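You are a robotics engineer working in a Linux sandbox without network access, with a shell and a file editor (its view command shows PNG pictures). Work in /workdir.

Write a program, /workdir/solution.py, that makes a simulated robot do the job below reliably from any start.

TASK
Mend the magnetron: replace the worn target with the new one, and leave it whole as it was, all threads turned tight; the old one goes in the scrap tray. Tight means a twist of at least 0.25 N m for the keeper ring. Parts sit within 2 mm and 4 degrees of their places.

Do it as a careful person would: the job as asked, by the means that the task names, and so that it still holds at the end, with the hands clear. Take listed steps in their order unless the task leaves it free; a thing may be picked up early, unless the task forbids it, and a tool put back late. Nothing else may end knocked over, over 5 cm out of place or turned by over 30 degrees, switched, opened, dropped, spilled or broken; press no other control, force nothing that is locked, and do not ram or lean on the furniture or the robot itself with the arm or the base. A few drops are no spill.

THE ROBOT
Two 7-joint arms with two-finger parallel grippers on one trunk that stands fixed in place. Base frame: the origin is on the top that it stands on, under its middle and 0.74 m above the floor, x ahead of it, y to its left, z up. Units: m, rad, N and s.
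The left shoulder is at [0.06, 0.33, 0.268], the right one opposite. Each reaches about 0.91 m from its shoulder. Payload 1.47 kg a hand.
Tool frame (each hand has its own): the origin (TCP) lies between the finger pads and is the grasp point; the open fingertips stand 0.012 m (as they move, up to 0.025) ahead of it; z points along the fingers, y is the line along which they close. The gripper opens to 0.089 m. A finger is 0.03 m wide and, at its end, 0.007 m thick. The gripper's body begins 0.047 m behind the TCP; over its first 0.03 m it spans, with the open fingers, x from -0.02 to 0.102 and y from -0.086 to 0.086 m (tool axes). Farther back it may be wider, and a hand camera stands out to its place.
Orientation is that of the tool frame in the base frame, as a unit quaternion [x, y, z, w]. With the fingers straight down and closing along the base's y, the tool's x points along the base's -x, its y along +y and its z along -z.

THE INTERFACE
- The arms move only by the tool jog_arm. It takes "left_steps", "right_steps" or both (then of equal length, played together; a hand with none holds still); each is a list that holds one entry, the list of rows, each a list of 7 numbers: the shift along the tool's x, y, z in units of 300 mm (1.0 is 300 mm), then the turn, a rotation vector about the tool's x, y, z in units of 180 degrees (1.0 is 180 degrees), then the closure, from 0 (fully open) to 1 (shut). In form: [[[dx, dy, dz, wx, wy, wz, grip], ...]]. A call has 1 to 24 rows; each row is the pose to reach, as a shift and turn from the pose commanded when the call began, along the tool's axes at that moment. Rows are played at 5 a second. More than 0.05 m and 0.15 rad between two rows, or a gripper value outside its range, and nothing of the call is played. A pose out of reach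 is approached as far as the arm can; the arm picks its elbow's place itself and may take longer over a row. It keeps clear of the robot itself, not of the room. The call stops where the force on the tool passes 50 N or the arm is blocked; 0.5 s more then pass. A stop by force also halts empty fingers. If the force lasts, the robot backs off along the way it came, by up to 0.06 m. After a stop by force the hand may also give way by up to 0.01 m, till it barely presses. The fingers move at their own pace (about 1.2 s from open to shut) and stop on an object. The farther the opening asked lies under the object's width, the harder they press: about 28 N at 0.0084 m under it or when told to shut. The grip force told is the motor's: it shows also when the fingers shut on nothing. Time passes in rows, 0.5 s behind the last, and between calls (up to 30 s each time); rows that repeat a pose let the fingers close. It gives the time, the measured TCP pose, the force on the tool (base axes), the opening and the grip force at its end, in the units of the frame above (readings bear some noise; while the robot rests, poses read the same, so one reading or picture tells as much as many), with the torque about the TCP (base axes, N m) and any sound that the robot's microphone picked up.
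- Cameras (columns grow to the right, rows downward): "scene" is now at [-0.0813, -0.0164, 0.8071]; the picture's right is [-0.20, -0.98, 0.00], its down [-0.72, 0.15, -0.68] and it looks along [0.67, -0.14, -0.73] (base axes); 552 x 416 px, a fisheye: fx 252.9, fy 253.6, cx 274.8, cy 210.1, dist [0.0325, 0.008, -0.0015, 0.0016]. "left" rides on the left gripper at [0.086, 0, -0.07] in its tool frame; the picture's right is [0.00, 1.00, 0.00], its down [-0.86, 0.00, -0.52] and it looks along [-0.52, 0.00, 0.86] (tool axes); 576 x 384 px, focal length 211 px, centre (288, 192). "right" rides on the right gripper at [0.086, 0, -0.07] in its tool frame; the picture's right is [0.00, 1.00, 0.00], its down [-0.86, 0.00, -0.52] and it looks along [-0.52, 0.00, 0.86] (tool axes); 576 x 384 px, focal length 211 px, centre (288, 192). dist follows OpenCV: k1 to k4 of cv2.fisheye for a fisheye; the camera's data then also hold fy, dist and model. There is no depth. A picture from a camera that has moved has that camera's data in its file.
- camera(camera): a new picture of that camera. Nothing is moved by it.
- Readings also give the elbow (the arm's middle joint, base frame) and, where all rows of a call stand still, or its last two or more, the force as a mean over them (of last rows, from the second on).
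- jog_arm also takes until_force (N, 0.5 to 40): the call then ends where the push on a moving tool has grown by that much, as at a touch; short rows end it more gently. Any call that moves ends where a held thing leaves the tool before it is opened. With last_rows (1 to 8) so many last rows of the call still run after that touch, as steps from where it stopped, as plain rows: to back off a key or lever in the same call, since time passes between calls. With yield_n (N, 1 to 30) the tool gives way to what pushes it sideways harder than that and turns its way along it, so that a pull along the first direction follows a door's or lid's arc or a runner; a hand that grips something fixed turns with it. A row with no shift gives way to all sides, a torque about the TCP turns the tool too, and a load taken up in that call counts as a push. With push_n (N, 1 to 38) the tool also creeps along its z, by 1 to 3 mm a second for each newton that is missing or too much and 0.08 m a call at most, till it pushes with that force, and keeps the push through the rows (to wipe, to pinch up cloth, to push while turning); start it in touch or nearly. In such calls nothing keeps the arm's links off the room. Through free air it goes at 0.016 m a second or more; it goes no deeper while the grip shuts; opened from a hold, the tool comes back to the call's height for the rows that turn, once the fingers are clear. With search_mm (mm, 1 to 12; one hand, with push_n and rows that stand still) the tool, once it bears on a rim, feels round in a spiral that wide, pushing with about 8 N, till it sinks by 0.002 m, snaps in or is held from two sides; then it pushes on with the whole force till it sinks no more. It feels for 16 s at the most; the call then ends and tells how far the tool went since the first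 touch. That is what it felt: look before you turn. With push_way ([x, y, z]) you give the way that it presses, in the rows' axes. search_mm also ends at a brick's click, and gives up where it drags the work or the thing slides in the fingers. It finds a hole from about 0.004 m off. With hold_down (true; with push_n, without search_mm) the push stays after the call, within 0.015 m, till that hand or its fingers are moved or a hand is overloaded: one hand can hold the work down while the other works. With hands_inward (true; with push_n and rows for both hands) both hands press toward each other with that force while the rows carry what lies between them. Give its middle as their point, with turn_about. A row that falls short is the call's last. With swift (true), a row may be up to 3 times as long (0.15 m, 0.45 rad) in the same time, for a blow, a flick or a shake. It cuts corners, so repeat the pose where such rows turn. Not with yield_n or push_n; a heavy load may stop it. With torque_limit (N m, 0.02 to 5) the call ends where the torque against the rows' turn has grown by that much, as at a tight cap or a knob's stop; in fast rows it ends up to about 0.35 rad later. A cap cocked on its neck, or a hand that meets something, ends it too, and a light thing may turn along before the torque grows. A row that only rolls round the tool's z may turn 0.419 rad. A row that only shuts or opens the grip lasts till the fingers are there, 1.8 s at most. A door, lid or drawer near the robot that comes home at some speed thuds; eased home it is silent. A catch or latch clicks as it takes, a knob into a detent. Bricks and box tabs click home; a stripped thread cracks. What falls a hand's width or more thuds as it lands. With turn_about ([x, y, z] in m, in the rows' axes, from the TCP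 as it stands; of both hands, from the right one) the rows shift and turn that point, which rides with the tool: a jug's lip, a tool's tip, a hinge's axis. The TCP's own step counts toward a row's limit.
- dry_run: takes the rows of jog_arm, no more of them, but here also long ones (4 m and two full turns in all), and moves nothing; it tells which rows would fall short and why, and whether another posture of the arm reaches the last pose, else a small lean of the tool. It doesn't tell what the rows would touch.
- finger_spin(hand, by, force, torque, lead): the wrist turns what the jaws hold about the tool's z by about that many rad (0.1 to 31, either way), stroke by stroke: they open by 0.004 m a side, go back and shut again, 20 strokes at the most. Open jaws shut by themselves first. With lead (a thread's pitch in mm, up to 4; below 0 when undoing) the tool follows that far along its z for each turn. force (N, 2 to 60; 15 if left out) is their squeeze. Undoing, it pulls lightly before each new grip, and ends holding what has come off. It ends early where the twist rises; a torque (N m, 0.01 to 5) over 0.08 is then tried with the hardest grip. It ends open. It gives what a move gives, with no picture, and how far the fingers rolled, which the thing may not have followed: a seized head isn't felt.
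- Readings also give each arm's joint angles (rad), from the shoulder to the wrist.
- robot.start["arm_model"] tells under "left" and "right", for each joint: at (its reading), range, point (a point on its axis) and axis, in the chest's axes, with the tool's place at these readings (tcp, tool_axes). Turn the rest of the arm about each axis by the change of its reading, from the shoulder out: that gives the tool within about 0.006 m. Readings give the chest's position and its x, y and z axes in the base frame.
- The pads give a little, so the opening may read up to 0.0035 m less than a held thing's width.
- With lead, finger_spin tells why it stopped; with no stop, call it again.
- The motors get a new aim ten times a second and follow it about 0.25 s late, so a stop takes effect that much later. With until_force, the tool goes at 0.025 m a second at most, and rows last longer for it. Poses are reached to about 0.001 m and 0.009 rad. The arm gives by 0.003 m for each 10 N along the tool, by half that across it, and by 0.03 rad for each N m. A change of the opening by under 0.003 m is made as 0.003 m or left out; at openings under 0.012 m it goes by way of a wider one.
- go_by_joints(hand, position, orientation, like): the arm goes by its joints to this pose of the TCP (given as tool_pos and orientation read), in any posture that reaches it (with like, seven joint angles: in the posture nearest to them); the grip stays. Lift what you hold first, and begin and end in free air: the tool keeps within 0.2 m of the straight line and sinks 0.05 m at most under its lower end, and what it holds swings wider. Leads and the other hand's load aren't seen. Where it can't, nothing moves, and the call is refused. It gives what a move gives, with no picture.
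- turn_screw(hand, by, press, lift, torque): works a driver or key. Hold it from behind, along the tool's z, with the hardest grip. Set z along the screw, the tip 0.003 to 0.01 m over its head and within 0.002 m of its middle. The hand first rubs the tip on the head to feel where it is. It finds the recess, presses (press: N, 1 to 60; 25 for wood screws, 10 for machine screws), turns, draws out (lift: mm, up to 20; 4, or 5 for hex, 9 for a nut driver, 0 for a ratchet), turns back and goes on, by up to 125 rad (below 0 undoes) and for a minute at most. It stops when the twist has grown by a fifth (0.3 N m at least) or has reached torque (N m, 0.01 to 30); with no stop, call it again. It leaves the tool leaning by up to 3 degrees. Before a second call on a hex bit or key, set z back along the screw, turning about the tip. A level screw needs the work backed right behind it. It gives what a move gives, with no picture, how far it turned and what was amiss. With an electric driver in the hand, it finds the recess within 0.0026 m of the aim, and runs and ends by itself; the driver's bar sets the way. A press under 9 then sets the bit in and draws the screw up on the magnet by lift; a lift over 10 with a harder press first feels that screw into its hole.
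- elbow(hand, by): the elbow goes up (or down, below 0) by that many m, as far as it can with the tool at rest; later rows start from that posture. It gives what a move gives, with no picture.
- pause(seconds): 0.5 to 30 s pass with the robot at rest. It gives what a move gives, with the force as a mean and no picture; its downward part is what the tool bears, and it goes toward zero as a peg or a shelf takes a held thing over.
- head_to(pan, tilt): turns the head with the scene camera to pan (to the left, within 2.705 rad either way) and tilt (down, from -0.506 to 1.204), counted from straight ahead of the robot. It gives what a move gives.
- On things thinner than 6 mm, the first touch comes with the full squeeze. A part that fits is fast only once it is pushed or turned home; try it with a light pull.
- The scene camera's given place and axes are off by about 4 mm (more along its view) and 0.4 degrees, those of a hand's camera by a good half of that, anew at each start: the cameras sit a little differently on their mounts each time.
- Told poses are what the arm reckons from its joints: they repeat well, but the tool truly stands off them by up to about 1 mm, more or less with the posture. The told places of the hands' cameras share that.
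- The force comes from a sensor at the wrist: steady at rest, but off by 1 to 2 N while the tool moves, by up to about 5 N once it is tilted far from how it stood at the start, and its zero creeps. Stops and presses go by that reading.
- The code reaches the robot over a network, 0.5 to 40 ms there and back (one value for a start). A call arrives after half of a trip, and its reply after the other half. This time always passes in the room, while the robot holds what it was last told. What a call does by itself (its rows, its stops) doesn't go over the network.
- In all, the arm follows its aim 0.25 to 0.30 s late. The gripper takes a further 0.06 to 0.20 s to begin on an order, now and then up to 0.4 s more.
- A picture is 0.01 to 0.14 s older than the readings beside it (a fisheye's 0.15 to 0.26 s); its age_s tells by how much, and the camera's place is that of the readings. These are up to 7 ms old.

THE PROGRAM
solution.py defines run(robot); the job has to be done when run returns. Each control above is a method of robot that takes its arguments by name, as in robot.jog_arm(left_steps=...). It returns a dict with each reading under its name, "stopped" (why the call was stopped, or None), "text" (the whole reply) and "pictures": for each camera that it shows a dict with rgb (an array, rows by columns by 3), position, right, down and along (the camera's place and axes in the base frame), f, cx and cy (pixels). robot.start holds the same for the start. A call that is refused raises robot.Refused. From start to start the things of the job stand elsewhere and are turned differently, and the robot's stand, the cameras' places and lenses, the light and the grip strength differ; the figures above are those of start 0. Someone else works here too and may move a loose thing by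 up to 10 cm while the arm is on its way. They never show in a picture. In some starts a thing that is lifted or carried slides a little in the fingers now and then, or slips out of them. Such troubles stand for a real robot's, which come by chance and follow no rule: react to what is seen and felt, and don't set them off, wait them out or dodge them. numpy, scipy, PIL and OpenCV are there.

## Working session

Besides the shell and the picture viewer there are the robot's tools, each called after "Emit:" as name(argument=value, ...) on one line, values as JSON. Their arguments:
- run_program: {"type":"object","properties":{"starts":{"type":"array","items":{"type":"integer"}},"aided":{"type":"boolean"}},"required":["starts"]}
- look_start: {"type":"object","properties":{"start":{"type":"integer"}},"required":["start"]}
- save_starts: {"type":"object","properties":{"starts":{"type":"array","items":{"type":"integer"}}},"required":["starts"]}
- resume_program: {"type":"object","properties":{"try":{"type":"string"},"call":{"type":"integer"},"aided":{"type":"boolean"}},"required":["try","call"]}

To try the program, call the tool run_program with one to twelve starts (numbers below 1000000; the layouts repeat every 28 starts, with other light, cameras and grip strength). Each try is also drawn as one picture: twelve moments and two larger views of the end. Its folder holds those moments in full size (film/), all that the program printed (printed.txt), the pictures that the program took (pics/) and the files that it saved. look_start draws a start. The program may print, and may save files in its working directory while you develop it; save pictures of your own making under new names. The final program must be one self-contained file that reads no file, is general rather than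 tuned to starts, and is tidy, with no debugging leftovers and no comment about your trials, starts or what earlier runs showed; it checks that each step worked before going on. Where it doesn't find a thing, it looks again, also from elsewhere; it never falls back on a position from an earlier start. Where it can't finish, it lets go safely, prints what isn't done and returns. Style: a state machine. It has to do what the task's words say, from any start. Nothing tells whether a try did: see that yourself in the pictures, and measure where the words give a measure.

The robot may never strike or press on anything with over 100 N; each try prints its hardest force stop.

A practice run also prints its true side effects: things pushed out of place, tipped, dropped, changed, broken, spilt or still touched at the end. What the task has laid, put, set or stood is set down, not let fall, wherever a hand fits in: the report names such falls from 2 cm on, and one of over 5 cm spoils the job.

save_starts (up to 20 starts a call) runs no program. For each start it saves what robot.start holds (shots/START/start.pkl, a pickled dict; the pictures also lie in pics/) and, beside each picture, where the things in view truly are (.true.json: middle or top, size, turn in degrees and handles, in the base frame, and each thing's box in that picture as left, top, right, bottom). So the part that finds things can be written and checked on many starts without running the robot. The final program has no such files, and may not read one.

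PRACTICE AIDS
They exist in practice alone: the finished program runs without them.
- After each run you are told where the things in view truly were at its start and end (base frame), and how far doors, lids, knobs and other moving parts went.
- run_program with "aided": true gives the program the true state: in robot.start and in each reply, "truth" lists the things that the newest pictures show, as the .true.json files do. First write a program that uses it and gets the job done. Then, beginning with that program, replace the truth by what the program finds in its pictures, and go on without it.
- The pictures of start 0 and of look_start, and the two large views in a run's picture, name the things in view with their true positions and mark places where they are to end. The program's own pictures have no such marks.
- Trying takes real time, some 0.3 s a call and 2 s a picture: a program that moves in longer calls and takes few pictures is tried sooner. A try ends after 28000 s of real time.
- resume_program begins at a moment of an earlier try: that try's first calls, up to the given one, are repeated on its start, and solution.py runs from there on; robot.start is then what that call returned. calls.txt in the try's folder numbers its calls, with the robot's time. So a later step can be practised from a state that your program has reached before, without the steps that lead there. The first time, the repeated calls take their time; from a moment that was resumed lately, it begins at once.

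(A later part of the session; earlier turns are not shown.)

View /workdir/v/sheet050.png

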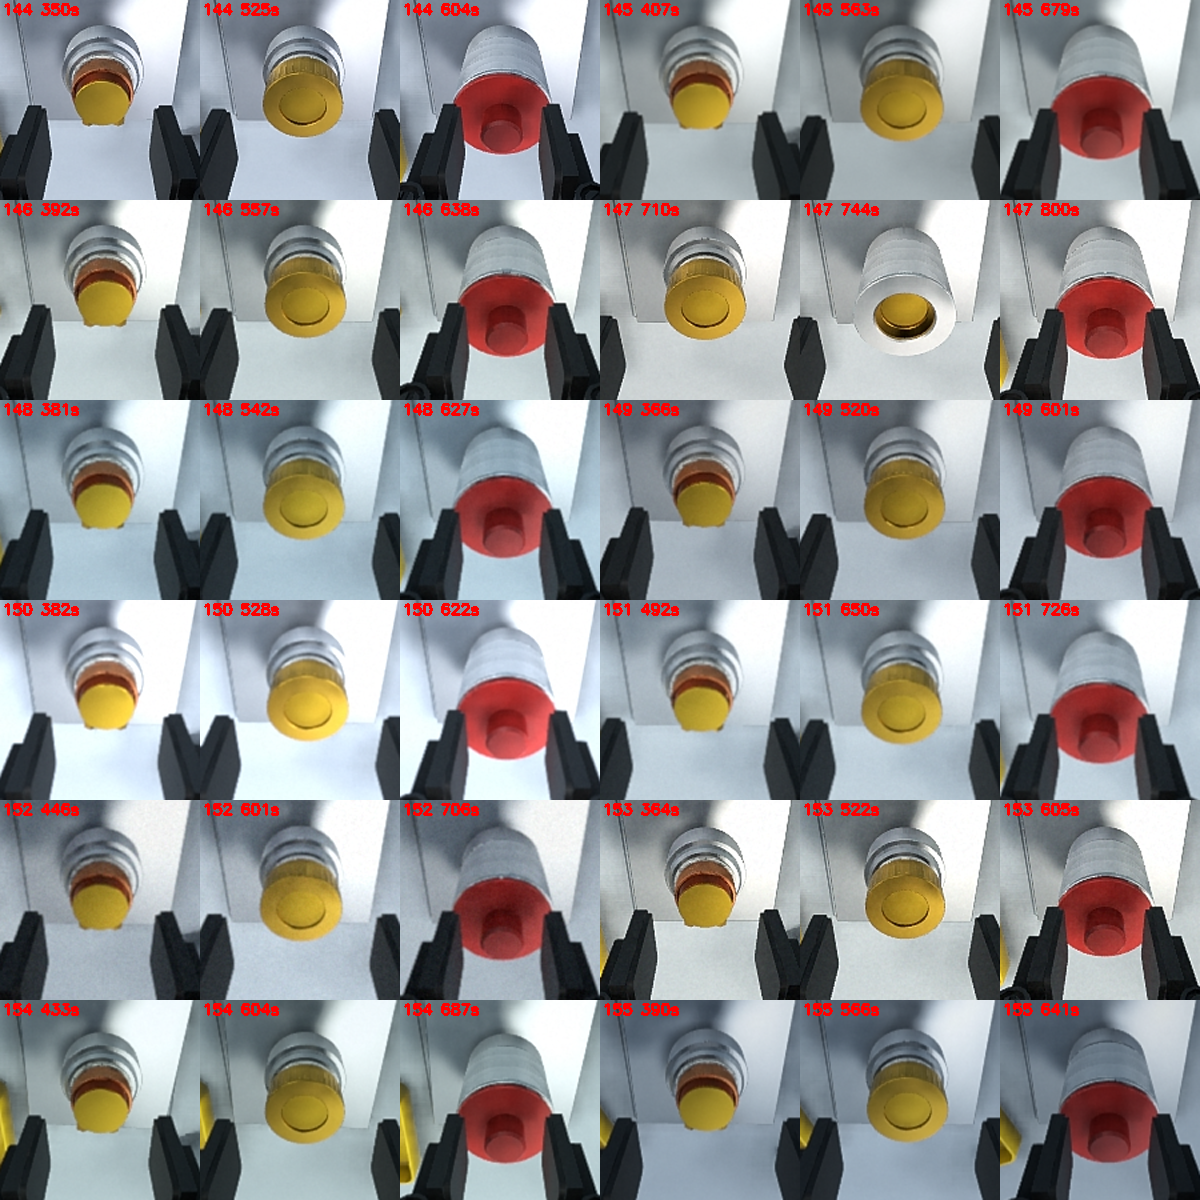

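View /workdir/v/sheet.png

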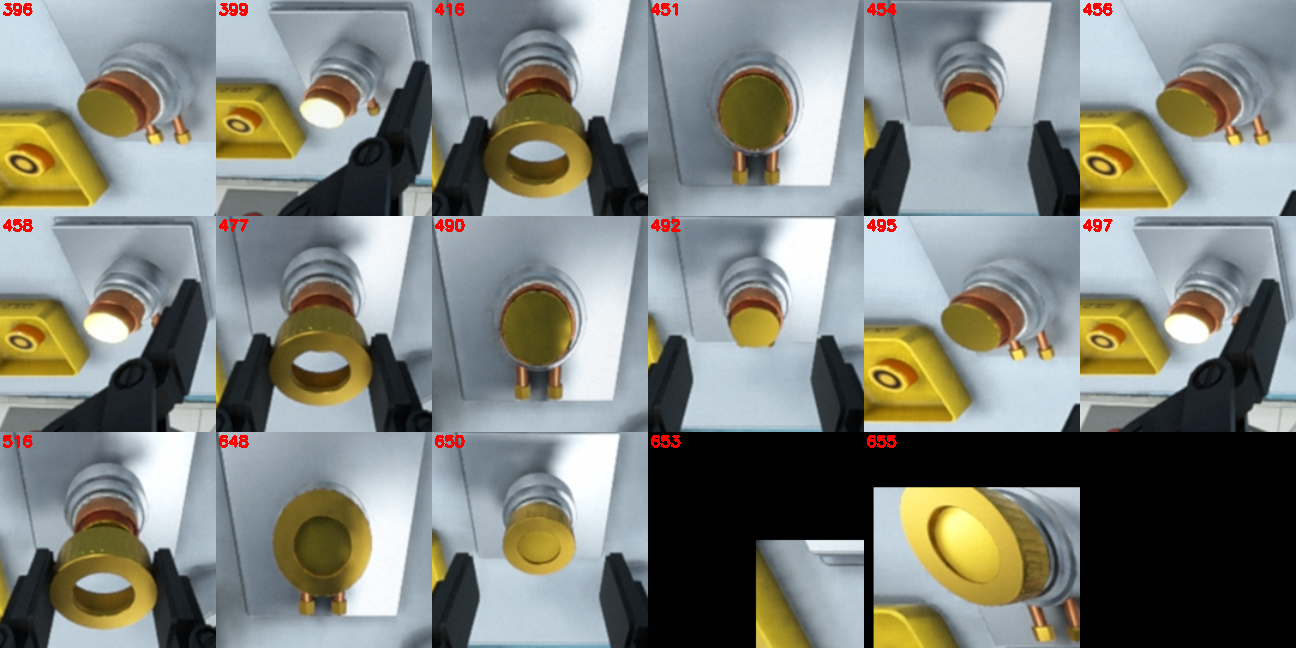

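```bash
cd /workdir; cmp solution.py runs/050_start155/solution.py && echo same as tried; grep -nE 'open\(["'"'"']|pickle|truth|imwrite|sleep|import |print\(' solution.py; grep -niE '#.*(start [0-9]|trial|earlier|debug)' solution.py; cat runs/049_*/printed.txt runs/050_*/printed.txt | sed -E 's/^[A-Z]+: //; s/(dust cover|ground shield|keeper ring|new target|worn target)/PART/; s/\[.*//' | sort | uniq -c
```

```text
same as tried
8:from dataclasses import dataclass, field, replace
9:from enum import Enum, auto
10:from functools import cached_property
11:from itertools import chain
13:import cv2
14:import numpy as np
15:from scipy.optimize import least_squares
16:from scipy.spatial.transform import Rotation
694:                print(f"{state.name}: {trouble}")
697:            print(f"Not done: the {part.name} is still to be put {goal.value}.")
699:            print("The target is replaced and the magnetron is whole again.")
     24 The target is replaced and the magnetron is whole again.
      3 the PART doesn't go into its place
      4 the PART has left the fingers
      6 the PART has shifted in the fingers
      4 the fingers closed to 0.000 m, not on the PART
      1 the fingers met something above the PART
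      2 the hand didn't get to 
```

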